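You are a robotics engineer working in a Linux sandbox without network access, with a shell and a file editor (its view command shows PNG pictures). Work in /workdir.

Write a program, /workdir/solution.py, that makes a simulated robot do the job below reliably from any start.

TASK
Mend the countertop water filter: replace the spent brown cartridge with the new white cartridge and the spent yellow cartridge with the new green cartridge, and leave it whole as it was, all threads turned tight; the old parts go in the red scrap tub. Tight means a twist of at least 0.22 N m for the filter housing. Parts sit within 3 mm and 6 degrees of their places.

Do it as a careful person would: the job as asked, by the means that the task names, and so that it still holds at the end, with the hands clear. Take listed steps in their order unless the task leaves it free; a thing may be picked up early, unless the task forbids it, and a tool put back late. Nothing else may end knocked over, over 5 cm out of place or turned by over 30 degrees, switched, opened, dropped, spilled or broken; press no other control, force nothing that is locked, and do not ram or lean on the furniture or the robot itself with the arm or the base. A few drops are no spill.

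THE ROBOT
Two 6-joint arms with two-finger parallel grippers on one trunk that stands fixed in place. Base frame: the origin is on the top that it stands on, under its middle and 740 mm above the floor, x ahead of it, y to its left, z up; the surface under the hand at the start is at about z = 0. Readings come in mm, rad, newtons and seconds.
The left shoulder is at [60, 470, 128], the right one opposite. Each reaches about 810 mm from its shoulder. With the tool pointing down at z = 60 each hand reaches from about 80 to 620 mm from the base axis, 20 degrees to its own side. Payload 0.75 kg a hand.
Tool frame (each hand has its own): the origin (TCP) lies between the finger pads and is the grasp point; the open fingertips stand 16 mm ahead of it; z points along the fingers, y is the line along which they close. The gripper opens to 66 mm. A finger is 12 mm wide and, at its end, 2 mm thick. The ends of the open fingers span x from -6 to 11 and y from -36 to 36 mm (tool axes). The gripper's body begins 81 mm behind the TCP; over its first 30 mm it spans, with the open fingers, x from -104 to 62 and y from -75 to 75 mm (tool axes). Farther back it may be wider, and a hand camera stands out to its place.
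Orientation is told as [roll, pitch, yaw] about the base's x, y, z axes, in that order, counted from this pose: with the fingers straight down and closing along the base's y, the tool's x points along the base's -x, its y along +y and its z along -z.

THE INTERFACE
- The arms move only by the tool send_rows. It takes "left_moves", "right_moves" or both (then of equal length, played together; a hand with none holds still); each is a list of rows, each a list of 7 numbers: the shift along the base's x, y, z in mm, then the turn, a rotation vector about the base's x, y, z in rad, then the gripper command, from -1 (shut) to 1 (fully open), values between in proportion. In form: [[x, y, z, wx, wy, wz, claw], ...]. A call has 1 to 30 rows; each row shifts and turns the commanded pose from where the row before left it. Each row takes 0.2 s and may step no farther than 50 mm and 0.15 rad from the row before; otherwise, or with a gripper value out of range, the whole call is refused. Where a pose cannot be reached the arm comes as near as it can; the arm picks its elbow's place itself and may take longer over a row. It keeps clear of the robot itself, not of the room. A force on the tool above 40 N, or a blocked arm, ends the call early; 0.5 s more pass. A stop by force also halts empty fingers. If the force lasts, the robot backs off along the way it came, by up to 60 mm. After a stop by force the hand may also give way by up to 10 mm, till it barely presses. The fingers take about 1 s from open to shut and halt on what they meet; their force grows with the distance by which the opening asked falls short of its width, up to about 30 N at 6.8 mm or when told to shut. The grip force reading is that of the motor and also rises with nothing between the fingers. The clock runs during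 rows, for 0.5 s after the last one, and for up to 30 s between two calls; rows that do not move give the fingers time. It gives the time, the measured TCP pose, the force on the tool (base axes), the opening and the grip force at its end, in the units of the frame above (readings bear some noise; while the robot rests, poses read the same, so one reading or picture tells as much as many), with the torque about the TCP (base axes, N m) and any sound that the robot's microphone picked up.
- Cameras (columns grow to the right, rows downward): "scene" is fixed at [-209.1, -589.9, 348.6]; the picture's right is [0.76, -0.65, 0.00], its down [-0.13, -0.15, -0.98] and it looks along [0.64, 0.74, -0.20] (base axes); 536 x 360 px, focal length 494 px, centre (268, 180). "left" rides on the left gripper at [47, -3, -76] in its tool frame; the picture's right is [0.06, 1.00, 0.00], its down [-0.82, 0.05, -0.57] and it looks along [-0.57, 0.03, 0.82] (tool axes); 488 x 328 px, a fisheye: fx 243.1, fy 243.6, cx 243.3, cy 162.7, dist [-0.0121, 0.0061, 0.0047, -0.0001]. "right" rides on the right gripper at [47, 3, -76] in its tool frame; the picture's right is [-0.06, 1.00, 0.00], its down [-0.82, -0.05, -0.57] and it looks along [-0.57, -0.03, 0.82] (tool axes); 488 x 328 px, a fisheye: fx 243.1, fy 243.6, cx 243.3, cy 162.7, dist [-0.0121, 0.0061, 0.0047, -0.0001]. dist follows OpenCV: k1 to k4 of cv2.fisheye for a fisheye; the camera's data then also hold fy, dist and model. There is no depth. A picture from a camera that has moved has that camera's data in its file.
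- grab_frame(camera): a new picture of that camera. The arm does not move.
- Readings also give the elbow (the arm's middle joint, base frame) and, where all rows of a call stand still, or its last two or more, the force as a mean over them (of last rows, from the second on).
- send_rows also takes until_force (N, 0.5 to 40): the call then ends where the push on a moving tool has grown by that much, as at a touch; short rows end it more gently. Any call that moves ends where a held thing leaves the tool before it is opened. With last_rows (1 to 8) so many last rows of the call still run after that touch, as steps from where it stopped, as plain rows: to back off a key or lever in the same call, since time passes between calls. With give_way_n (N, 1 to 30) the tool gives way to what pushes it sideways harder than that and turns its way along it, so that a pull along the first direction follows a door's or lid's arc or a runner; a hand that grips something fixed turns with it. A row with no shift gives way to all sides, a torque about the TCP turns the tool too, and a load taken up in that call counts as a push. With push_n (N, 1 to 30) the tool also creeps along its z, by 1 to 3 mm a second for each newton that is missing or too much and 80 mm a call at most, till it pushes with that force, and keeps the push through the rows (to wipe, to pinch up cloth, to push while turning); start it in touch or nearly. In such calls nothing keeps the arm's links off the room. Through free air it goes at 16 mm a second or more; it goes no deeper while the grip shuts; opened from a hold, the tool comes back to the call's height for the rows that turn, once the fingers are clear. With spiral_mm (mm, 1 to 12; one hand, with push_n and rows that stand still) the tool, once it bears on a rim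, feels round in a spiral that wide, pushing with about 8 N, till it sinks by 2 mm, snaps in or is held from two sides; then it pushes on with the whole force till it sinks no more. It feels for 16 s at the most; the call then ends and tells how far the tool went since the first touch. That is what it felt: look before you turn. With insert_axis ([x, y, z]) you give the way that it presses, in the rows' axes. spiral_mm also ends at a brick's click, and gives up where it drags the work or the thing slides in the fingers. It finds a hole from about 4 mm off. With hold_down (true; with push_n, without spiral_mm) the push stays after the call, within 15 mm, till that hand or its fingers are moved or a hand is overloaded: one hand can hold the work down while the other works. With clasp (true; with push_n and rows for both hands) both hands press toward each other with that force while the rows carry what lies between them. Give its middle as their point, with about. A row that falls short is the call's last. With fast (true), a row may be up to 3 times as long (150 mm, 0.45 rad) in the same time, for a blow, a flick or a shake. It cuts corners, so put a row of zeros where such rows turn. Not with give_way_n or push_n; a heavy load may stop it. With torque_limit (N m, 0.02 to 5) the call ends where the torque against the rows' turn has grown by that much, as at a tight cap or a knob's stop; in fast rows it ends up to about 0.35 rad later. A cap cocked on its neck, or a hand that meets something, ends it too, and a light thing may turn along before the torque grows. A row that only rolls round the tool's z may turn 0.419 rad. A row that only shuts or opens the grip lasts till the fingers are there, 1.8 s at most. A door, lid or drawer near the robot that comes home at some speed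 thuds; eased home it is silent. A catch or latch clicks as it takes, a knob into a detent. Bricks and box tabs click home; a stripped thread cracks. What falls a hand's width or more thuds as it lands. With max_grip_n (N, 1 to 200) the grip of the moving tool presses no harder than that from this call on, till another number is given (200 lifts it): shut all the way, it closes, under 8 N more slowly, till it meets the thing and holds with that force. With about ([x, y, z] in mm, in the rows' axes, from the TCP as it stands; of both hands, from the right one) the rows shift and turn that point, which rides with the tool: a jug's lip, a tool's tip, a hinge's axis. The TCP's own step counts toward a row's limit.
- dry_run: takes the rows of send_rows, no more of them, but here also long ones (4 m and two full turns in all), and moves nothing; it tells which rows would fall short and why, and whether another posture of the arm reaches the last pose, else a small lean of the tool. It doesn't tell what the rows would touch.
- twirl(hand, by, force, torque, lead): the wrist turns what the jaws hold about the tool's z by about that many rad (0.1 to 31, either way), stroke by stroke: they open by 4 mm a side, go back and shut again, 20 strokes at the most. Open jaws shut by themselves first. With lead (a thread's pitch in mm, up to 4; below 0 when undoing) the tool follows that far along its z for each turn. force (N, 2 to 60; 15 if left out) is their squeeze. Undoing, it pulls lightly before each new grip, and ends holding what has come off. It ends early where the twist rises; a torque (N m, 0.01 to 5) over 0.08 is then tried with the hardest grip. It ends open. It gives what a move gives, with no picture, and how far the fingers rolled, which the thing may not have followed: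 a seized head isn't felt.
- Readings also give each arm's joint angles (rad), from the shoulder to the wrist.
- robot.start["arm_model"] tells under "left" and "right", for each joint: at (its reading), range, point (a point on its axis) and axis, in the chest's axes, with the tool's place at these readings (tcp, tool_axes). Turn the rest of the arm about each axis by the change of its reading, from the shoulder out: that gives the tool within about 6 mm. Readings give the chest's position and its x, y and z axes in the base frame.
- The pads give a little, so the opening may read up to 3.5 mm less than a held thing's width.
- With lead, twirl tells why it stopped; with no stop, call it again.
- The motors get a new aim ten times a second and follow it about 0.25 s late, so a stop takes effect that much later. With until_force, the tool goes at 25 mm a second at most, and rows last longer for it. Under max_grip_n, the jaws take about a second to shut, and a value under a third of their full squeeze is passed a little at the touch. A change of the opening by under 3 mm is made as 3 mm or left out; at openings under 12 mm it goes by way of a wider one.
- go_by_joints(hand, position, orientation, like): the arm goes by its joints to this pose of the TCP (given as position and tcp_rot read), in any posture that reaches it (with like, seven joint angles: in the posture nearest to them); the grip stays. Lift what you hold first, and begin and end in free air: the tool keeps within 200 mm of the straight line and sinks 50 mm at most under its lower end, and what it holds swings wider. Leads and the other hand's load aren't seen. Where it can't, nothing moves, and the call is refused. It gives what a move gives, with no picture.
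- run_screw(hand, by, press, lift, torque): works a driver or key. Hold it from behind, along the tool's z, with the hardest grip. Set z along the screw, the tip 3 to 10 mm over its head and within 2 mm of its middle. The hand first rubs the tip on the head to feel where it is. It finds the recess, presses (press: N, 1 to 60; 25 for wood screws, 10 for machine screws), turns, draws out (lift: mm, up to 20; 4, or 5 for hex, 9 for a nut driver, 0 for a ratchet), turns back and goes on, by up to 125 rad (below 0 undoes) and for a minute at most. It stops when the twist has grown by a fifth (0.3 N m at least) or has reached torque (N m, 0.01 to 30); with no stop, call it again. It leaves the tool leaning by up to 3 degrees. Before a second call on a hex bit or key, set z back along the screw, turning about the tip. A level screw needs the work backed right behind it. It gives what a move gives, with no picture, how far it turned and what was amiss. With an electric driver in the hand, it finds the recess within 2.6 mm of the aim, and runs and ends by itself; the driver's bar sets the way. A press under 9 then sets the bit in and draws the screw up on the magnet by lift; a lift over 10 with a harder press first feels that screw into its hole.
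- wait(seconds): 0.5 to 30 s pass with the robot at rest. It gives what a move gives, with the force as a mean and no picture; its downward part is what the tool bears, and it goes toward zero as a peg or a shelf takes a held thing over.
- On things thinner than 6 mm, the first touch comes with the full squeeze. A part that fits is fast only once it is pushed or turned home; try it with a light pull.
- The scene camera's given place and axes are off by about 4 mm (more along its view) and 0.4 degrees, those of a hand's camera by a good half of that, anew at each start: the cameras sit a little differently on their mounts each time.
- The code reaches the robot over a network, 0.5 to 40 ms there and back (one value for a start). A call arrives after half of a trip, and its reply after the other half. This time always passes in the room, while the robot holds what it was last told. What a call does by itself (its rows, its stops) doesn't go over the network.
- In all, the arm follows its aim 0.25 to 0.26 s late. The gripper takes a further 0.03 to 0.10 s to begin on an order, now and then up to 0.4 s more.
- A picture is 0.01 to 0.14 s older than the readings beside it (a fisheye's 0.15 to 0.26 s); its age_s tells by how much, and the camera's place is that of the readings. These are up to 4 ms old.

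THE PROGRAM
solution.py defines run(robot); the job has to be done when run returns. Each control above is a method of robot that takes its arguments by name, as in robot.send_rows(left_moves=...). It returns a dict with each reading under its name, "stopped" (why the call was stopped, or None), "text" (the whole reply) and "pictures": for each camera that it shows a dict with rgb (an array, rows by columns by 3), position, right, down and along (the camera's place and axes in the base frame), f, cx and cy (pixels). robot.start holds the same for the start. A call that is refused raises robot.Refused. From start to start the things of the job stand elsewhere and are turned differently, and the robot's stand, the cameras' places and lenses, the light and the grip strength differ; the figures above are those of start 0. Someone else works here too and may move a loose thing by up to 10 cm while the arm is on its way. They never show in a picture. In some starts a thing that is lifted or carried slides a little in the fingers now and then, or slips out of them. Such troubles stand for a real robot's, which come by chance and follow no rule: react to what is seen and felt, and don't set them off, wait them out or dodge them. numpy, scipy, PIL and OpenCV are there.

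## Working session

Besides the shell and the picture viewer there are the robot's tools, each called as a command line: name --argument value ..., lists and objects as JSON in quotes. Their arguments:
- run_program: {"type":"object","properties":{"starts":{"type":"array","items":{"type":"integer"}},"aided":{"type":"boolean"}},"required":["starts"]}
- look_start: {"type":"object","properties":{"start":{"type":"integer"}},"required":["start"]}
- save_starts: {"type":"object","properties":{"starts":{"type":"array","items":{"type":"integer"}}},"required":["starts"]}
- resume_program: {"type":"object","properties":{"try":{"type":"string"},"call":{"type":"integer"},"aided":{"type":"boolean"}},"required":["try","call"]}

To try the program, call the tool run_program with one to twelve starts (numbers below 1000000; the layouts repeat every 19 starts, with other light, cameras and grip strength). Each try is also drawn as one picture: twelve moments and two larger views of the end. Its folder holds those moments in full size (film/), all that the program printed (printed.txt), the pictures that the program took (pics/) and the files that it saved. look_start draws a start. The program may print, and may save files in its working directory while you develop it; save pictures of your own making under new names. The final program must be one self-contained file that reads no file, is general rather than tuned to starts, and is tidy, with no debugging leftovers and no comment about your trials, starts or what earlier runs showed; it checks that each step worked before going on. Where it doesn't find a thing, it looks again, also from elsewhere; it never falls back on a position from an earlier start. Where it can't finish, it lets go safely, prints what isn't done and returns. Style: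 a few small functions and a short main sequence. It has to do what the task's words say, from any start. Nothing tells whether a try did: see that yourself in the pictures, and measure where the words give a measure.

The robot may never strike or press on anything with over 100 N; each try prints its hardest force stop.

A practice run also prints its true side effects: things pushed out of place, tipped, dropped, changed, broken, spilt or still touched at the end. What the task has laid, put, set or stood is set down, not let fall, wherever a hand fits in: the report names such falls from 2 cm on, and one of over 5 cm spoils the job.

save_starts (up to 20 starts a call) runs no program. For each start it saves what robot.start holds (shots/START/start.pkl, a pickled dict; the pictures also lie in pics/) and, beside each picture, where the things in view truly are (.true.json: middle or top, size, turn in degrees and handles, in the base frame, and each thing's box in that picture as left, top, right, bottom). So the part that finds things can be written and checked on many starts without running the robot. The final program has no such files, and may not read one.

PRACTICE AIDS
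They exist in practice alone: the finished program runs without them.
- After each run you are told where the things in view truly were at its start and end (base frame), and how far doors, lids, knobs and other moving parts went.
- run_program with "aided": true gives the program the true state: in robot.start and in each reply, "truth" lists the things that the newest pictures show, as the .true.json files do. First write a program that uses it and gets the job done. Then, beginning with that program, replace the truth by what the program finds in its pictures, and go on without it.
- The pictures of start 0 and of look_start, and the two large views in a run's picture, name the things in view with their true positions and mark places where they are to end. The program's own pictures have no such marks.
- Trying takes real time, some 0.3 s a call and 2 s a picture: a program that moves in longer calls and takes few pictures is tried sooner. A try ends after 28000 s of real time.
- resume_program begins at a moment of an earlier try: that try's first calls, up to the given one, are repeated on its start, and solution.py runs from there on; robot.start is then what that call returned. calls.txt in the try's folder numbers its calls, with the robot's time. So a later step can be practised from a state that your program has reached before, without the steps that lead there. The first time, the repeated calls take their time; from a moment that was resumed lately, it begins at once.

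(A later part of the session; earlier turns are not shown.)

run_program --starts '[147,148,149,150,151,152,153,154,155,156,157,158]' --aided false

```text
start 147: the program ran to its end; ended at 929 s after 530 calls; force stops 0; side effects: none; picture: runs/049_start147/film.png
truly, at the start (base frame, mm): red seal middle [300.0, 15.0, 40.0], turned -90.0 degrees; white cartridge middle [143.0, 331.0, 48.0], turned 129.0 degrees; red seal middle [300.0, -70.0, 40.0], turned -90.0 degrees; black cartridge middle [300.0, -70.0, 86.0], turned -90.0 degrees; red seal middle [300.0, -155.0, 40.0], turned -90.0 degrees; green cartridge middle [142.0, -101.0, 48.0], turned 103.0 degrees; filter housing middle [300.0, 15.0, 98.0], turned -90.0 degrees; filter housing middle [300.0, -70.0, 98.0], turned -90.0 degrees; filter housing middle [300.0, -155.0, 98.0], turned -90.0 degrees; filter spout middle [300.0, -265.0, 125.0], turned -90.0 degrees; spent brown cartridge middle [300.0, 15.0, 86.0], turned -90.0 degrees; spent yellow cartridge middle [300.0, -155.0, 86.0], turned -90.0 degrees; red scrap tub top [370.0, 204.0, 4.0], turned -108.0 degrees; seal board middle [440.0, -240.0, 13.0], turned -90.0 degrees; filter base middle [300.0, -91.0, 30.0], turned -90.0 degrees; red scrap tub middle [370.0, 204.0, 20.0], turned -108.0 degrees
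truly, at the end (base frame, mm): red seal middle [300.0, 14.0, 40.0], turned -90.0 degrees; white cartridge middle [300.0, 14.0, 86.0], turned 159.0 degrees; red seal middle [299.0, -71.0, 40.0], turned -90.0 degrees; black cartridge middle [299.0, -71.0, 86.0], turned -90.0 degrees; red seal middle [299.0, -156.0, 40.0], turned -90.0 degrees; green cartridge middle [299.0, -155.0, 86.0], turned -179.0 degrees; filter housing middle [300.0, 14.0, 98.0], turned 32.0 degrees; filter housing middle [299.0, -71.0, 98.0], turned -90.0 degrees; filter housing middle [299.0, -156.0, 98.0], turned 137.0 degrees; filter spout middle [298.0, -265.0, 125.0], turned -90.0 degrees; spent brown cartridge middle [347.0, 206.0, 21.0], turned -21.0 degrees; spent yellow cartridge middle [391.0, 189.0, 21.0], turned -19.0 degrees; red scrap tub top [370.0, 204.0, 4.0], turned -108.0 degrees; red scrap tub middle [370.0, 204.0, 20.0], turned -108.0 degrees; seal board middle [440.0, -240.0, 13.0], turned -90.0 degrees; filter base middle [299.0, -92.0, 30.0], turned -90.0 degrees
Mishap: the left arm was stopped: stopped in row 6 (left hand): the held thing left the tool; the commanded pose is now the measured one
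Mishap: the right arm was stopped: stopped in row 1 (right hand): the held thing left the tool; the commanded pose is now the measured one
The filter is mended.

start 148: the program ran to its end; ended at 675 s after 399 calls; force stops 0; side effects: none; picture: runs/049_start148/film.png
truly, at the start (base frame, mm): red seal middle [300.0, 15.0, 40.0], turned -90.0 degrees; white cartridge middle [199.0, 36.0, 48.0], turned 21.0 degrees; red seal middle [300.0, -70.0, 40.0], turned -90.0 degrees; black cartridge middle [300.0, -70.0, 86.0], turned -90.0 degrees; red seal middle [300.0, -155.0, 40.0], turned -90.0 degrees; green cartridge middle [192.0, -100.0, 48.0], turned -179.0 degrees; filter housing middle [300.0, 15.0, 98.0], turned -90.0 degrees; filter housing middle [300.0, -70.0, 98.0], turned -90.0 degrees; filter housing middle [300.0, -155.0, 98.0], turned -90.0 degrees; filter spout middle [300.0, -265.0, 125.0], turned -90.0 degrees; spent brown cartridge middle [300.0, 15.0, 86.0], turned -90.0 degrees; spent yellow cartridge middle [300.0, -155.0, 86.0], turned -90.0 degrees; red scrap tub top [305.0, 191.0, 4.0], turned 12.0 degrees; red scrap tub middle [305.0, 191.0, 20.0], turned 12.0 degrees; leaflet middle [586.0, 149.0, 133.0], turned -98.0 degrees; filter base middle [300.0, -91.0, 30.0], turned -90.0 degrees
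truly, at the end (base frame, mm): red seal middle [299.0, 16.0, 40.0], turned -90.0 degrees; white cartridge middle [299.0, 17.0, 86.0], turned -9.0 degrees; red seal middle [300.0, -69.0, 40.0], turned -90.0 degrees; black cartridge middle [300.0, -69.0, 86.0], turned -90.0 degrees; red seal middle [300.0, -154.0, 40.0], turned -90.0 degrees; green cartridge middle [300.0, -154.0, 86.0], turned -105.0 degrees; filter housing middle [299.0, 16.0, 98.0], turned 26.0 degrees; filter housing middle [300.0, -69.0, 98.0], turned -90.0 degrees; filter housing middle [300.0, -154.0, 98.0], turned -87.0 degrees; filter spout middle [300.0, -263.0, 125.0], turned -90.0 degrees; spent brown cartridge middle [305.0, 167.0, 20.0], turned 107.0 degrees; spent yellow cartridge middle [296.0, 220.0, 21.0], turned 102.0 degrees; red scrap tub top [306.0, 191.0, 4.0], turned 12.0 degrees; red scrap tub middle [306.0, 191.0, 20.0], turned 12.0 degrees; seal board middle [440.0, -240.0, 13.0], turned -90.0 degrees; filter base middle [300.0, -90.0, 30.0], turned -90.0 degrees
The filter is mended.

start 149: the program ran to its end; ended at 731 s after 433 calls; force stops 0; side effects: none; picture: runs/049_start149/film.png
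truly, at the start (base frame, mm): red seal middle [200.0, 65.0, 40.0], turned -90.0 degrees; white cartridge middle [-20.0, 189.0, 48.0], turned 129.0 degrees; red seal middle [200.0, -20.0, 40.0], turned -90.0 degrees; black cartridge middle [200.0, -20.0, 86.0], turned -90.0 degrees; red seal middle [200.0, -105.0, 40.0], turned -90.0 degrees; green cartridge middle [305.0, 65.0, 48.0], turned 40.0 degrees; filter housing middle [200.0, 65.0, 98.0], turned -90.0 degrees; filter housing middle [200.0, -20.0, 98.0], turned -90.0 degrees; filter housing middle [200.0, -105.0, 98.0], turned -90.0 degrees; filter spout middle [200.0, -215.0, 125.0], turned -90.0 degrees; spent brown cartridge middle [200.0, 65.0, 86.0], turned -90.0 degrees; spent yellow cartridge middle [200.0, -105.0, 86.0], turned -90.0 degrees; red scrap tub top [254.0, 285.0, 4.0], turned -80.0 degrees; red scrap tub middle [254.0, 285.0, 20.0], turned -80.0 degrees; leaflet middle [498.0, 83.0, 133.0], turned -92.0 degrees; filter base middle [200.0, -41.0, 30.0], turned -90.0 degrees
truly, at the end (base frame, mm): red seal middle [200.0, 65.0, 40.0], turned -90.0 degrees; white cartridge middle [201.0, 64.0, 86.0], turned 129.0 degrees; red seal middle [200.0, -20.0, 40.0], turned -90.0 degrees; black cartridge middle [200.0, -20.0, 86.0], turned -90.0 degrees; red seal middle [200.0, -105.0, 40.0], turned -90.0 degrees; green cartridge middle [200.0, -105.0, 86.0], turned 120.0 degrees; filter housing middle [200.0, 65.0, 98.0], turned 35.0 degrees; filter housing middle [200.0, -20.0, 98.0], turned -90.0 degrees; filter housing middle [200.0, -105.0, 98.0], turned -108.0 degrees; filter spout middle [199.0, -215.0, 125.0], turned -90.0 degrees; spent brown cartridge middle [227.0, 278.0, 21.0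], turned 7.0 degrees; spent yellow cartridge middle [278.0, 294.0, 21.0], turned 10.0 degrees; red scrap tub middle [256.0, 285.0, 20.0], turned -83.0 degrees; seal board middle [340.0, -190.0, 13.0], turned -90.0 degrees
The filter is mended.

start 150: the program ran to its end; ended at 702 s after 412 calls; force stops 0; side effects: none; picture: runs/049_start150/film.png
truly, at the start (base frame, mm): red seal middle [200.0, 15.0, 40.0], turned -90.0 degrees; white cartridge middle [25.0, 281.0, 48.0], turned 89.0 degrees; red seal middle [200.0, -70.0, 40.0], turned -90.0 degrees; black cartridge middle [200.0, -70.0, 86.0], turned -90.0 degrees; red seal middle [200.0, -155.0, 40.0], turned -90.0 degrees; green cartridge middle [91.0, -153.0, 48.0], turned 8.0 degrees; filter housing middle [200.0, 15.0, 98.0], turned -90.0 degrees; filter housing middle [200.0, -70.0, 98.0], turned -90.0 degrees; filter housing middle [200.0, -155.0, 98.0], turned -90.0 degrees; filter spout middle [200.0, -264.0, 125.0], turned -90.0 degrees; spent brown cartridge middle [200.0, 15.0, 86.0], turned -90.0 degrees; spent yellow cartridge middle [200.0, -155.0, 86.0], turned -90.0 degrees; red scrap tub top [210.0, 260.0, 4.0], turned 11.0 degrees; leaflet middle [428.0, 137.0, 133.0], turned -89.0 degrees; seal board middle [340.0, -240.0, 13.0], turned -90.0 degrees; filter base middle [200.0, -91.0, 30.0], turned -90.0 degrees
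truly, at the end (base frame, mm): red seal middle [198.0, 18.0, 40.0], turned -90.0 degrees; white cartridge middle [198.0, 18.0, 86.0], turned 59.0 degrees; red seal middle [199.0, -67.0, 40.0], turned -90.0 degrees; black cartridge middle [199.0, -67.0, 86.0], turned -90.0 degrees; red seal middle [200.0, -152.0, 40.0], turned -90.0 degrees; green cartridge middle [200.0, -152.0, 86.0], turned 52.0 degrees; filter housing middle [198.0, 18.0, 98.0], turned 28.0 degrees; filter housing middle [199.0, -67.0, 98.0], turned -89.0 degrees; filter housing middle [200.0, -152.0, 98.0], turned -101.0 degrees; filter spout middle [201.0, -262.0, 125.0], turned -90.0 degrees; spent brown cartridge middle [203.0, 283.0, 20.0], turned -81.0 degrees; spent yellow cartridge middle [212.0, 234.0, 20.0], turned -78.0 degrees; red scrap tub top [210.0, 258.0, 4.0], turned 13.0 degrees; red scrap tub middle [210.0, 258.0, 20.0], turned 13.0 degrees; seal board middle [340.0, -240.0, 13.0], turned -90.0 degrees; leaflet middle [428.0, 137.0, 133.0], turned -89.0 degrees
The filter is mended.

start 151: the program ran to its end; ended at 685 s after 394 calls; force stops 0; side effects: none; picture: runs/049_start151/film.png
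truly, at the start (base frame, mm): red seal middle [300.0, 15.0, 40.0], turned -90.0 degrees; white cartridge middle [129.0, 77.0, 48.0], turned -25.0 degrees; red seal middle [300.0, -70.0, 40.0], turned -90.0 degrees; black cartridge middle [300.0, -70.0, 86.0], turned -90.0 degrees; red seal middle [300.0, -155.0, 40.0], turned -90.0 degrees; green cartridge middle [168.0, -66.0, 48.0], turned 134.0 degrees; filter housing middle [300.0, 15.0, 98.0], turned -90.0 degrees; filter housing middle [300.0, -70.0, 98.0], turned -90.0 degrees; filter housing middle [300.0, -155.0, 98.0], turned -90.0 degrees; filter spout middle [300.0, -265.0, 125.0], turned -90.0 degrees; spent brown cartridge middle [300.0, 15.0, 86.0], turned -90.0 degrees; spent yellow cartridge middle [300.0, -155.0, 86.0], turned -90.0 degrees; red scrap tub top [390.0, 223.0, 4.0], turned -103.0 degrees; filter base middle [300.0, -91.0, 30.0], turned -90.0 degrees; red scrap tub middle [390.0, 223.0, 20.0], turned -103.0 degrees; seal board middle [440.0, -240.0, 13.0], turned -90.0 degrees
truly, at the end (base frame, mm): red seal middle [300.0, 15.0, 40.0], turned -90.0 degrees; white cartridge middle [300.0, 14.0, 86.0], turned -40.0 degrees; red seal middle [300.0, -70.0, 40.0], turned -90.0 degrees; black cartridge middle [300.0, -70.0, 86.0], turned -90.0 degrees; red seal middle [300.0, -155.0, 40.0], turned -90.0 degrees; green cartridge middle [299.0, -156.0, 86.0], turned -136.0 degrees; filter housing middle [300.0, 15.0, 98.0], turned 25.0 degrees; filter housing middle [300.0, -70.0, 98.0], turned -90.0 degrees; filter housing middle [300.0, -155.0, 98.0], turned -94.0 degrees; filter spout middle [300.0, -265.0, 125.0], turned -90.0 degrees; spent brown cartridge middle [367.0, 233.0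, 20.0], turned -13.0 degrees; spent yellow cartridge middle [405.0, 214.0, 20.0], turned 167.0 degrees; red scrap tub top [390.0, 224.0, 4.0], turned -103.0 degrees; red scrap tub middle [390.0, 224.0, 20.0], turned -103.0 degrees; seal board middle [440.0, -240.0, 13.0], turned -90.0 degrees; filter base middle [300.0, -91.0, 30.0], turned -90.0 degrees
The filter is mended.

start 152: the program ran to its end; ended at 755 s after 437 calls; force stops 0; side effects: none; picture: runs/049_start152/film.png
truly, at the start (base frame, mm): red seal middle [350.0, 65.0, 40.0], turned -90.0 degrees; white cartridge middle [222.0, -16.0, 48.0], turned -75.0 degrees; red seal middle [350.0, -20.0, 40.0], turned -90.0 degrees; black cartridge middle [350.0, -20.0, 86.0], turned -90.0 degrees; red seal middle [350.0, -105.0, 40.0], turned -90.0 degrees; green cartridge middle [124.0, 45.0, 48.0], turned 168.0 degrees; filter housing middle [350.0, 65.0, 98.0], turned -90.0 degrees; filter housing middle [350.0, -20.0, 98.0], turned -90.0 degrees; filter housing middle [350.0, -105.0, 98.0], turned -90.0 degrees; filter spout middle [350.0, -215.0, 125.0], turned -90.0 degrees; spent brown cartridge middle [350.0, 65.0, 86.0], turned -90.0 degrees; spent yellow cartridge middle [350.0, -105.0, 86.0], turned -90.0 degrees; red scrap tub top [419.0, 275.0, 4.0], turned -106.0 degrees; filter base middle [350.0, -41.0, 30.0], turned -90.0 degrees; seal board middle [490.0, -190.0, 13.0], turned -90.0 degrees; red scrap tub middle [419.0, 275.0, 20.0], turned -106.0 degrees
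truly, at the end (base frame, mm): red seal middle [350.0, 64.0, 40.0], turned -90.0 degrees; white cartridge middle [349.0, 64.0, 86.0], turned -150.0 degrees; red seal middle [349.0, -21.0, 40.0], turned -90.0 degrees; black cartridge middle [349.0, -21.0, 86.0], turned -90.0 degrees; red seal middle [349.0, -106.0, 40.0], turned -90.0 degrees; green cartridge middle [348.0, -106.0, 86.0], turned -162.0 degrees; filter housing middle [350.0, 64.0, 98.0], turned 14.0 degrees; filter housing middle [349.0, -21.0, 98.0], turned -90.0 degrees; filter housing middle [349.0, -106.0, 98.0], turned -86.0 degrees; filter spout middle [348.0, -216.0, 125.0], turned -90.0 degrees; spent brown cartridge middle [445.0, 264.0, 21.0], turned -11.0 degrees; spent yellow cartridge middle [399.0, 266.0, 20.0], turned 164.0 degrees; red scrap tub top [419.0, 275.0, 4.0], turned -106.0 degrees; red scrap tub middle [419.0, 275.0, 20.0], turned -106.0 degrees; seal board middle [490.0, -190.0, 13.0], turned -90.0 degrees
Mishap: the right fingers don't get round the green cartridge
The filter is mended.

start 153: the program ran to its end; ended at 704 s after 413 calls; force stops 0; side effects: none; picture: runs/049_start153/film.png
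truly, at the start (base frame, mm): red seal middle [250.0, 65.0, 40.0], turned -90.0 degrees; white cartridge middle [41.0, 129.0, 48.0], turned 160.0 degrees; red seal middle [250.0, -20.0, 40.0], turned -90.0 degrees; black cartridge middle [250.0, -20.0, 86.0], turned -90.0 degrees; red seal middle [250.0, -105.0, 40.0], turned -90.0 degrees; green cartridge middle [142.0, 89.0, 48.0], turned -110.0 degrees; filter housing middle [250.0, 65.0, 98.0], turned -90.0 degrees; filter housing middle [250.0, -20.0, 98.0], turned -90.0 degrees; filter housing middle [250.0, -105.0, 98.0], turned -90.0 degrees; filter spout middle [250.0, -215.0, 125.0], turned -90.0 degrees; spent brown cartridge middle [250.0, 65.0, 86.0], turned -90.0 degrees; spent yellow cartridge middle [250.0, -105.0, 86.0], turned -90.0 degrees; red scrap tub top [258.0, 300.0, 4.0], turned 49.0 degrees; leaflet middle [484.0, 185.0, 133.0], turned -88.0 degrees; filter base middle [250.0, -41.0, 30.0], turned -90.0 degrees; seal board middle [390.0, -190.0, 13.0], turned -90.0 degrees
truly, at the end (base frame, mm): red seal middle [249.0, 65.0, 40.0], turned -90.0 degrees; white cartridge middle [249.0, 65.0, 86.0], turned 174.0 degrees; black cartridge middle [249.0, -20.0, 86.0], turned -90.0 degrees; red seal middle [250.0, -105.0, 40.0], turned -90.0 degrees; green cartridge middle [250.0, -104.0, 86.0], turned -171.0 degrees; filter housing middle [249.0, 65.0, 98.0], turned 27.0 degrees; filter housing middle [249.0, -20.0, 98.0], turned -90.0 degrees; filter housing middle [250.0, -105.0, 98.0], turned -53.0 degrees; filter spout middle [250.0, -214.0, 125.0], turned -90.0 degrees; spent brown cartridge middle [249.0, 316.0, 21.0], turned 135.0 degrees; spent yellow cartridge middle [274.0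, 272.0, 21.0], turned 136.0 degrees; red scrap tub top [259.0, 298.0, 4.0], turned 50.0 degrees; red scrap tub middle [259.0, 298.0, 20.0], turned 50.0 degrees; leaflet middle [484.0, 185.0, 133.0], turned -88.0 degrees; seal board middle [390.0, -190.0, 13.0], turned -90.0 degrees
The filter is mended.

start 154: the program ran to its end; ended at 788 s after 461 calls; force stops 0; side effects: none; picture: runs/049_start154/film.png
truly, at the start (base frame, mm): red seal middle [200.0, 15.0, 40.0], turned -90.0 degrees; white cartridge middle [126.0, 221.0, 48.0], turned -26.0 degrees; red seal middle [200.0, -70.0, 40.0], turned -90.0 degrees; black cartridge middle [200.0, -70.0, 86.0], turned -90.0 degrees; red seal middle [200.0, -155.0, 40.0], turned -90.0 degrees; green cartridge middle [53.0, 140.0, 48.0], turned 65.0 degrees; filter housing middle [200.0, 15.0, 98.0], turned -90.0 degrees; filter housing middle [200.0, -70.0, 98.0], turned -90.0 degrees; filter housing middle [200.0, -155.0, 98.0], turned -90.0 degrees; filter spout middle [200.0, -265.0, 125.0], turned -90.0 degrees; spent brown cartridge middle [200.0, 15.0, 86.0], turned -90.0 degrees; spent yellow cartridge middle [200.0, -155.0, 86.0], turned -90.0 degrees; red scrap tub top [267.0, 238.0, 4.0], turned -96.0 degrees; leaflet middle [510.0, 76.0, 133.0], turned -88.0 degrees; seal board middle [340.0, -240.0, 13.0], turned -90.0 degrees; red scrap tub middle [267.0, 238.0, 20.0], turned -96.0 degrees
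truly, at the end (base frame, mm): red seal middle [199.0, 15.0, 40.0], turned -90.0 degrees; white cartridge middle [200.0, 15.0, 86.0], turned -26.0 degrees; red seal middle [200.0, -70.0, 40.0], turned -90.0 degrees; black cartridge middle [200.0, -70.0, 86.0], turned -90.0 degrees; red seal middle [200.0, -155.0, 40.0], turned -90.0 degrees; green cartridge middle [199.0, -155.0, 86.0], turned 35.0 degrees; filter housing middle [199.0, 15.0, 98.0], turned 35.0 degrees; filter housing middle [200.0, -70.0, 98.0], turned -90.0 degrees; filter housing middle [200.0, -155.0, 98.0], turned -109.0 degrees; filter spout middle [200.0, -264.0, 125.0], turned -90.0 degrees; spent brown cartridge middle [243.0, 239.0, 21.0], turned -6.0 degrees; spent yellow cartridge middle [282.0, 231.0, 20.0], turned -6.0 degrees; red scrap tub middle [267.0, 238.0, 20.0], turned -96.0 degrees; seal board middle [340.0, -240.0, 13.0], turned -90.0 degrees; filter base middle [200.0, -91.0, 30.0], turned -90.0 degrees
Mishap: the white cartridge doesn't go into its socket
The filter is mended.

start 155: the program ran to its end; ended at 702 s after 411 calls; force stops 0; side effects: none; picture: runs/049_start155/film.png
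truly, at the start (base frame, mm): red seal middle [300.0, 15.0, 40.0], turned -90.0 degrees; white cartridge middle [130.0, 148.0, 48.0], turned -105.0 degrees; red seal middle [300.0, -70.0, 40.0], turned -90.0 degrees; black cartridge middle [300.0, -70.0, 86.0], turned -90.0 degrees; red seal middle [300.0, -155.0, 40.0], turned -90.0 degrees; green cartridge middle [128.0, 22.0, 48.0], turned 106.0 degrees; filter housing middle [300.0, 15.0, 98.0], turned -90.0 degrees; filter housing middle [300.0, -70.0, 98.0], turned -90.0 degrees; filter housing middle [300.0, -155.0, 98.0], turned -90.0 degrees; filter spout middle [300.0, -265.0, 125.0], turned -90.0 degrees; spent brown cartridge middle [300.0, 15.0, 86.0], turned -90.0 degrees; spent yellow cartridge middle [300.0, -155.0, 86.0], turned -90.0 degrees; red scrap tub top [359.0, 218.0, 4.0], turned -93.0 degrees; red scrap tub middle [359.0, 218.0, 20.0], turned -93.0 degrees; filter base middle [300.0, -91.0, 30.0], turned -90.0 degrees; leaflet middle [575.0, 166.0, 133.0], turned -95.0 degrees
truly, at the end (base frame, mm): red seal middle [300.0, 14.0, 40.0], turned -90.0 degrees; white cartridge middle [300.0, 14.0, 86.0], turned -121.0 degrees; red seal middle [299.0, -71.0, 40.0], turned -90.0 degrees; black cartridge middle [299.0, -71.0, 86.0], turned -90.0 degrees; red seal middle [299.0, -156.0, 40.0], turned -90.0 degrees; green cartridge middle [299.0, -156.0, 86.0], turned 121.0 degrees; filter housing middle [300.0, 14.0, 98.0], turned 28.0 degrees; filter housing middle [299.0, -71.0, 98.0], turned -90.0 degrees; filter housing middle [299.0, -156.0, 98.0], turned -86.0 degrees; filter spout middle [299.0, -265.0, 125.0], turned -90.0 degrees; spent brown cartridge middle [333.0, 231.0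, 20.0], turned -6.0 degrees; spent yellow cartridge middle [378.0, 216.0, 21.0], turned 177.0 degrees; red scrap tub top [359.0, 218.0, 4.0], turned -93.0 degrees; red scrap tub middle [359.0, 218.0, 20.0], turned -93.0 degrees; seal board middle [440.0, -240.0, 13.0], turned -90.0 degrees; filter base middle [299.0, -92.0, 30.0], turned -90.0 degrees
The filter is mended.

start 156: the program ran to its end; ended at 730 s after 432 calls; force stops 0; side effects: none; picture: runs/049_start156/film.png
truly, at the start (base frame, mm): red seal middle [300.0, 15.0, 40.0], turned -90.0 degrees; white cartridge middle [158.0, -83.0, 48.0], turned -156.0 degrees; red seal middle [300.0, -70.0, 40.0], turned -90.0 degrees; black cartridge middle [300.0, -70.0, 86.0], turned -90.0 degrees; red seal middle [300.0, -155.0, 40.0], turned -90.0 degrees; green cartridge middle [153.0, 7.0, 48.0], turned 91.0 degrees; filter housing middle [300.0, 15.0, 98.0], turned -90.0 degrees; filter housing middle [300.0, -70.0, 98.0], turned -90.0 degrees; filter housing middle [300.0, -155.0, 98.0], turned -90.0 degrees; filter spout middle [300.0, -265.0, 125.0], turned -90.0 degrees; spent brown cartridge middle [300.0, 15.0, 86.0], turned -90.0 degrees; spent yellow cartridge middle [300.0, -155.0, 86.0], turned -90.0 degrees; red scrap tub top [335.0, 236.0, 4.0], turned -68.0 degrees; filter base middle [300.0, -91.0, 30.0], turned -90.0 degrees; red scrap tub middle [335.0, 236.0, 20.0], turned -68.0 degrees; seal board middle [440.0, -240.0, 13.0], turned -90.0 degrees
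truly, at the end (base frame, mm): red seal middle [300.0, 15.0, 40.0], turned -90.0 degrees; white cartridge middle [299.0, 15.0, 86.0], turned -146.0 degrees; red seal middle [300.0, -70.0, 40.0], turned -90.0 degrees; black cartridge middle [300.0, -70.0, 86.0], turned -90.0 degrees; red seal middle [300.0, -155.0, 40.0], turned -90.0 degrees; green cartridge middle [299.0, -155.0, 86.0], turned 106.0 degrees; filter housing middle [300.0, 15.0, 98.0], turned 25.0 degrees; filter housing middle [300.0, -70.0, 98.0], turned -90.0 degrees; filter housing middle [300.0, -155.0, 98.0], turned -91.0 degrees; filter spout middle [300.0, -264.0, 125.0], turned -90.0 degrees; spent brown cartridge middle [352.0, 248.0, 20.0], turned 21.0 degrees; spent yellow cartridge middle [307.0, 229.0, 21.0], turned 20.0 degrees; red scrap tub top [335.0, 236.0, 4.0], turned -68.0 degrees; red scrap tub middle [335.0, 236.0, 20.0], turned -68.0 degrees; seal board middle [440.0, -240.0, 13.0], turned -90.0 degrees; filter base middle [300.0, -91.0, 30.0], turned -90.0 degrees
Mishap: the white cartridge doesn't go into its socket
The filter is mended.

start 157: the program ran to its end; ended at 702 s after 419 calls; force stops 0; side effects: none; picture: runs/049_start157/film.png
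truly, at the start (base frame, mm): red seal middle [300.0, 15.0, 40.0], turned -90.0 degrees; white cartridge middle [161.0, -61.0, 48.0], turned -161.0 degrees; red seal middle [300.0, -70.0, 40.0], turned -90.0 degrees; black cartridge middle [300.0, -70.0, 86.0], turned -90.0 degrees; red seal middle [300.0, -155.0, 40.0], turned -90.0 degrees; green cartridge middle [197.0, -158.0, 48.0], turned -63.0 degrees; filter housing middle [300.0, 15.0, 98.0], turned -90.0 degrees; filter housing middle [300.0, -70.0, 98.0], turned -90.0 degrees; filter housing middle [300.0, -155.0, 98.0], turned -90.0 degrees; filter spout middle [300.0, -265.0, 125.0], turned -90.0 degrees; spent brown cartridge middle [300.0, 15.0, 86.0], turned -90.0 degrees; spent yellow cartridge middle [300.0, -155.0, 86.0], turned -90.0 degrees; red scrap tub top [252.0, 234.0, 4.0], turned -91.0 degrees; seal board middle [440.0, -240.0, 13.0], turned -90.0 degrees; filter base middle [300.0, -91.0, 30.0], turned -90.0 degrees; red scrap tub middle [252.0, 234.0, 20.0], turned -91.0 degrees
truly, at the end (base frame, mm): red seal middle [299.0, 14.0, 40.0], turned -90.0 degrees; white cartridge middle [299.0, 15.0, 86.0], turned 124.0 degrees; red seal middle [299.0, -71.0, 40.0], turned -90.0 degrees; black cartridge middle [299.0, -71.0, 86.0], turned -90.0 degrees; red seal middle [299.0, -156.0, 40.0], turned -90.0 degrees; green cartridge middle [299.0, -155.0, 86.0], turned -18.0 degrees; filter housing middle [299.0, 14.0, 98.0], turned 27.0 degrees; filter housing middle [299.0, -71.0, 98.0], turned -90.0 degrees; filter housing middle [299.0, -156.0, 98.0], turned -86.0 degrees; filter spout middle [299.0, -266.0, 125.0], turned -90.0 degrees; spent brown cartridge middle [277.0, 235.0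, 20.0], turned -5.0 degrees; spent yellow cartridge middle [239.0, 231.0, 20.0], turned 2.0 degrees; red scrap tub top [252.0, 234.0, 4.0], turned -91.0 degrees; red scrap tub middle [252.0, 234.0, 20.0], turned -91.0 degrees; seal board middle [440.0, -240.0, 13.0], turned -90.0 degrees; filter base middle [299.0, -92.0, 30.0], turned -90.0 degrees
The filter is mended.

start 158: the program ran to its end; ended at 688 s after 405 calls; force stops 0; side effects: none; picture: runs/049_start158/film.png
truly, at the start (base frame, mm): red seal middle [250.0, 115.0, 40.0], turned -90.0 degrees; white cartridge middle [32.0, 309.0, 48.0], turned 117.0 degrees; red seal middle [250.0, 30.0, 40.0], turned -90.0 degrees; black cartridge middle [250.0, 30.0, 86.0], turned -90.0 degrees; red seal middle [250.0, -55.0, 40.0], turned -90.0 degrees; green cartridge middle [122.0, 221.0, 48.0], turned 103.0 degrees; filter housing middle [250.0, 115.0, 98.0], turned -90.0 degrees; filter housing middle [250.0, 30.0, 98.0], turned -90.0 degrees; filter housing middle [250.0, -55.0, 98.0], turned -90.0 degrees; filter spout middle [250.0, -165.0, 125.0], turned -90.0 degrees; spent brown cartridge middle [250.0, 115.0, 86.0], turned -90.0 degrees; spent yellow cartridge middle [250.0, -55.0, 86.0], turned -90.0 degrees; red scrap tub top [318.0, 311.0, 4.0], turned -72.0 degrees; seal board middle [390.0, -140.0, 13.0], turned -90.0 degrees; filter base middle [250.0, 9.0, 30.0], turned -90.0 degrees; red scrap tub middle [318.0, 311.0, 20.0], turned -72.0 degrees
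truly, at the end (base frame, mm): red seal middle [250.0, 115.0, 40.0], turned -90.0 degrees; white cartridge middle [250.0, 115.0, 86.0], turned 57.0 degrees; red seal middle [250.0, 30.0, 40.0], turned -90.0 degrees; black cartridge middle [250.0, 30.0, 86.0], turned -90.0 degrees; red seal middle [249.0, -55.0, 40.0], turned -90.0 degrees; green cartridge middle [249.0, -55.0, 86.0], turned 80.0 degrees; filter housing middle [250.0, 115.0, 98.0], turned 19.0 degrees; filter housing middle [250.0, 30.0, 98.0], turned -90.0 degrees; filter housing middle [249.0, -55.0, 98.0], turned -103.0 degrees; filter spout middle [249.0, -164.0, 125.0], turned -90.0 degrees; spent brown cartridge middle [349.0, 332.0, 21.0], turned -163.0 degrees; spent yellow cartridge middle [301.0, 313.0, 21.0], turned 21.0 degrees; red scrap tub top [319.0, 313.0, 4.0], turned -73.0 degrees; red scrap tub middle [319.0, 313.0, 20.0], turned -73.0 degrees; seal board middle [390.0, -140.0, 13.0], turned -90.0 degrees
The filter is mended.
```

View /workdir/runs/049_start147/film.png

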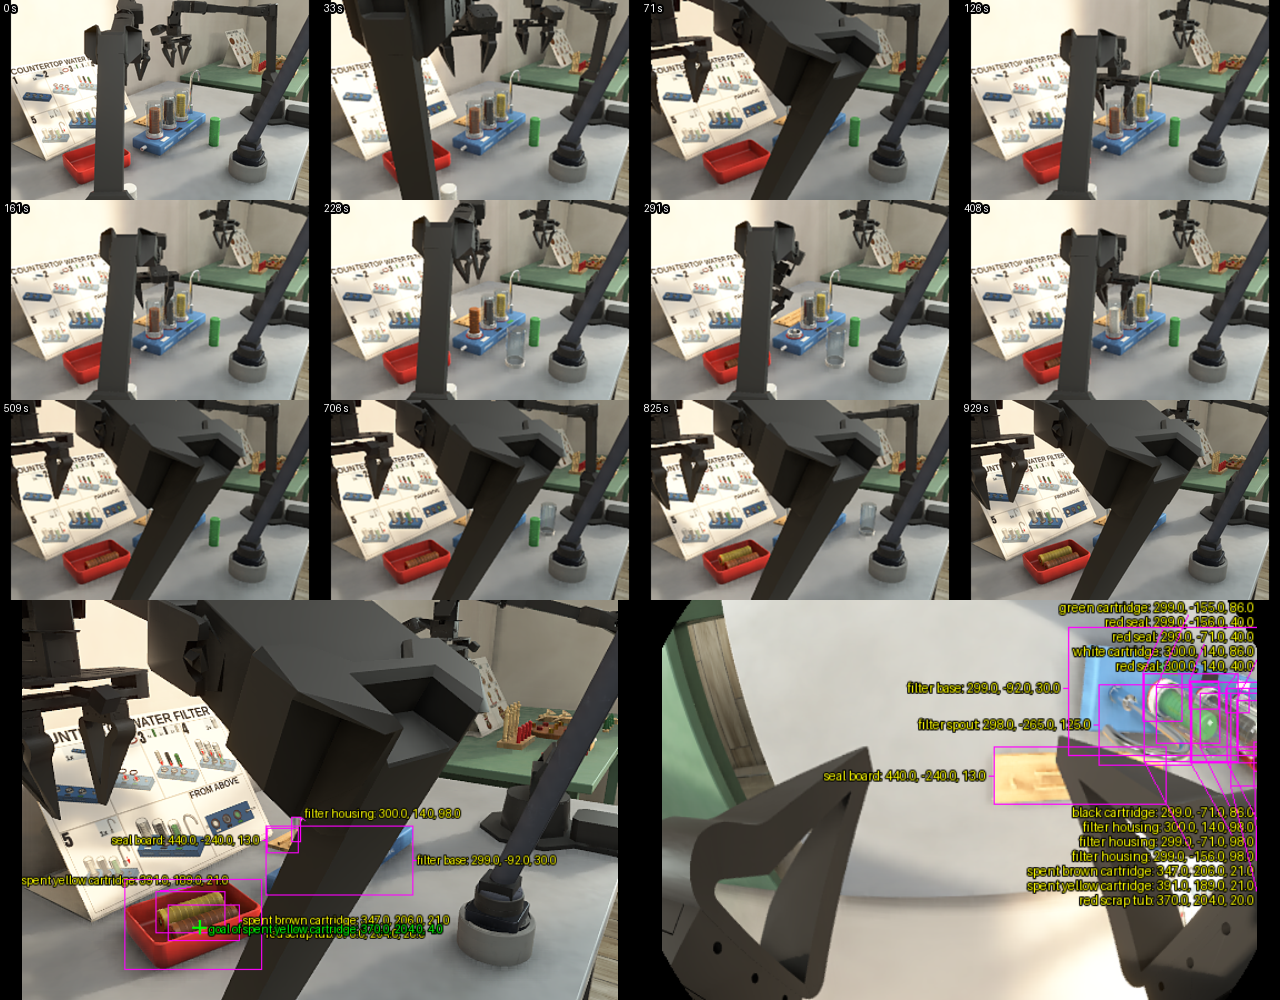

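```bash
cd /workdir && ls runs/049_start147 && grep -n -i "left the tool" runs/049_start147/calls.txt | cut -c1-260; head -c 900 runs/049_start147/calls.txt; cat runs/049_start147/printed.txt
```

```text
calls.txt
film
film.png
pics
printed.txt
solution.py
1 0.8 s go_by_joints
2 2.5 s send_rows
3 5.2 s send_rows
4 6.0 s go_by_joints
5 7.7 s send_rows
6 10.0 s send_rows
7 11.3 s send_rows
8 12.3 s wait
9 12.3 s grab_frame
10 13.5 s send_rows
11 14.5 s wait
12 14.5 s grab_frame
13 15.7 s send_rows
14 16.7 s wait
15 16.7 s grab_frame
16 17.8 s send_rows
17 18.9 s wait
18 18.9 s grab_frame
19 20.0 s send_rows
20 21.0 s wait
21 21.0 s grab_frame
22 22.2 s send_rows
23 23.2 s wait
24 23.2 s grab_frame
25 24.6 s send_rows
26 25.6 s wait
27 25.6 s grab_frame
28 26.8 s send_rows
29 27.8 s wait
30 27.8 s grab_frame
31 28.9 s send_rows
32 29.9 s wait
33 29.9 s grab_frame
34 31.1 s send_rows
35 32.1 s wait
36 32.1 s grab_frame
37 33.3 s send_rows
38 34.3 s wait
39 34.3 s grab_frame
40 35.5 s send_rows
41 36.5 s wait
42 36.5 s grab_frame
43 48.1 s send_rows
44 52.8 s send_rows
45 59.4 s send_rows
46 63.9 s send_rows
47 65.2 s send_rows
48 66.2 s wait
4Mishap: the left arm was stopped: stopped in row 6 (left hand): the held thing left the tool; the commanded pose is now the measured one
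Mishap: the right arm was stopped: stopped in row 1 (right hand): the held thing left the tool; the commanded pose is now the measured one
The filter is mended.
```

```bash
cd /workdir && ls runs/049_start147/pics | grep png | tr '\n' ' ' | sed 's/.png//g' | cut -c1-1800; python3 - <<'E'
import glob, cv2, numpy as np
tiles=[]
for s in range(147,159):
    f=sorted(glob.glob(f'runs/049_start{s}/pics/*_right.png'))[-1]
    im=cv2.imread(f); im=cv2.resize(im,(366,246)); cv2.putText(im,str(s),(4,20),0,0.7,(0,0,255),2); tiles.append(im)
cv2.imwrite('v/end049.png',np.vstack([np.hstack(tiles[i:i+4]) for i in range(0,12,4)]))
E
```

```text
000_left 000_right 000_scene 011_left 014_left 018_left 021_left 024_left 028_left 031_right 035_right 038_right 041_right 045_right 048_right 058_right 061_right 065_right 068_right 076_left 080_left 083_left 087_left 091_left 120_left 126_left 135_left 142_left 161_left 164_left 167_left 170_left 173_left 177_left 182_left 191_left 197_left 203_left 209_left 216_left 220_left 223_left 242_left 246_left 257_left 262_left 268_left 317_left 324_right 350_right 360_right 407_right 414_right 423_right 427_right 437_right 443_right 451_right 458_left 468_left 473_left 479_left 486_right 496_right 500_right 503_right 516_right 523_right 531_right 536_right 541_right 577_right 
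```

View /workdir/v/end049.png

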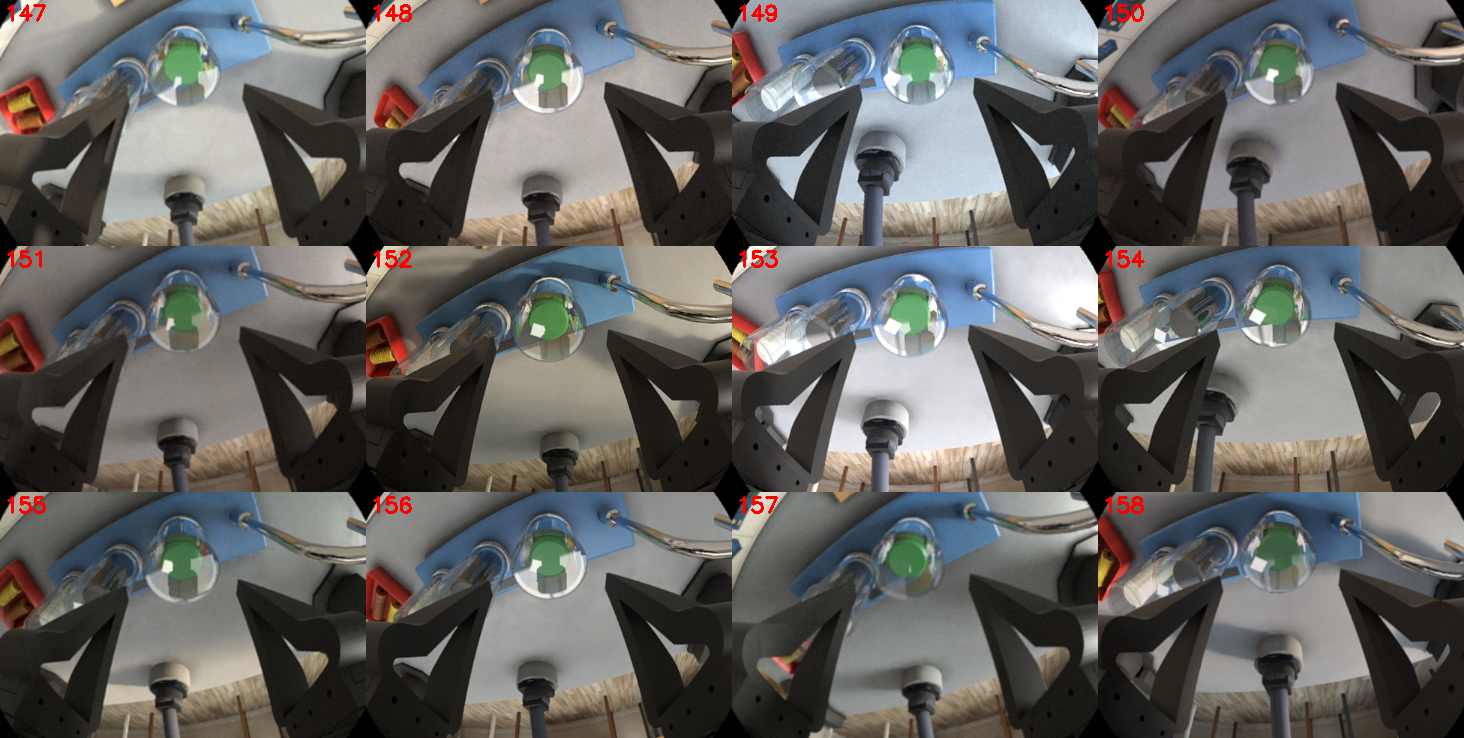

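```bash
cd /workdir && python3 - <<'E'
import glob, cv2, numpy as np
names="126_left 135_left 142_left 161_left 167_left 173_left 182_left 191_left 324_right 350_right 360_right 407_right".split()
tiles=[]
for n in names:
    im=cv2.imread(f'runs/049_start147/pics/{n}.png'); im=cv2.resize(im,(366,246)); cv2.putText(im,n,(4,20),0,0.6,(0,0,255),2); tiles.append(im)
cv2.imwrite('v/slip147.png',np.vstack([np.hstack(tiles[i:i+4]) for i in range(0,12,4)]))
E
```

```text
(no output)
```

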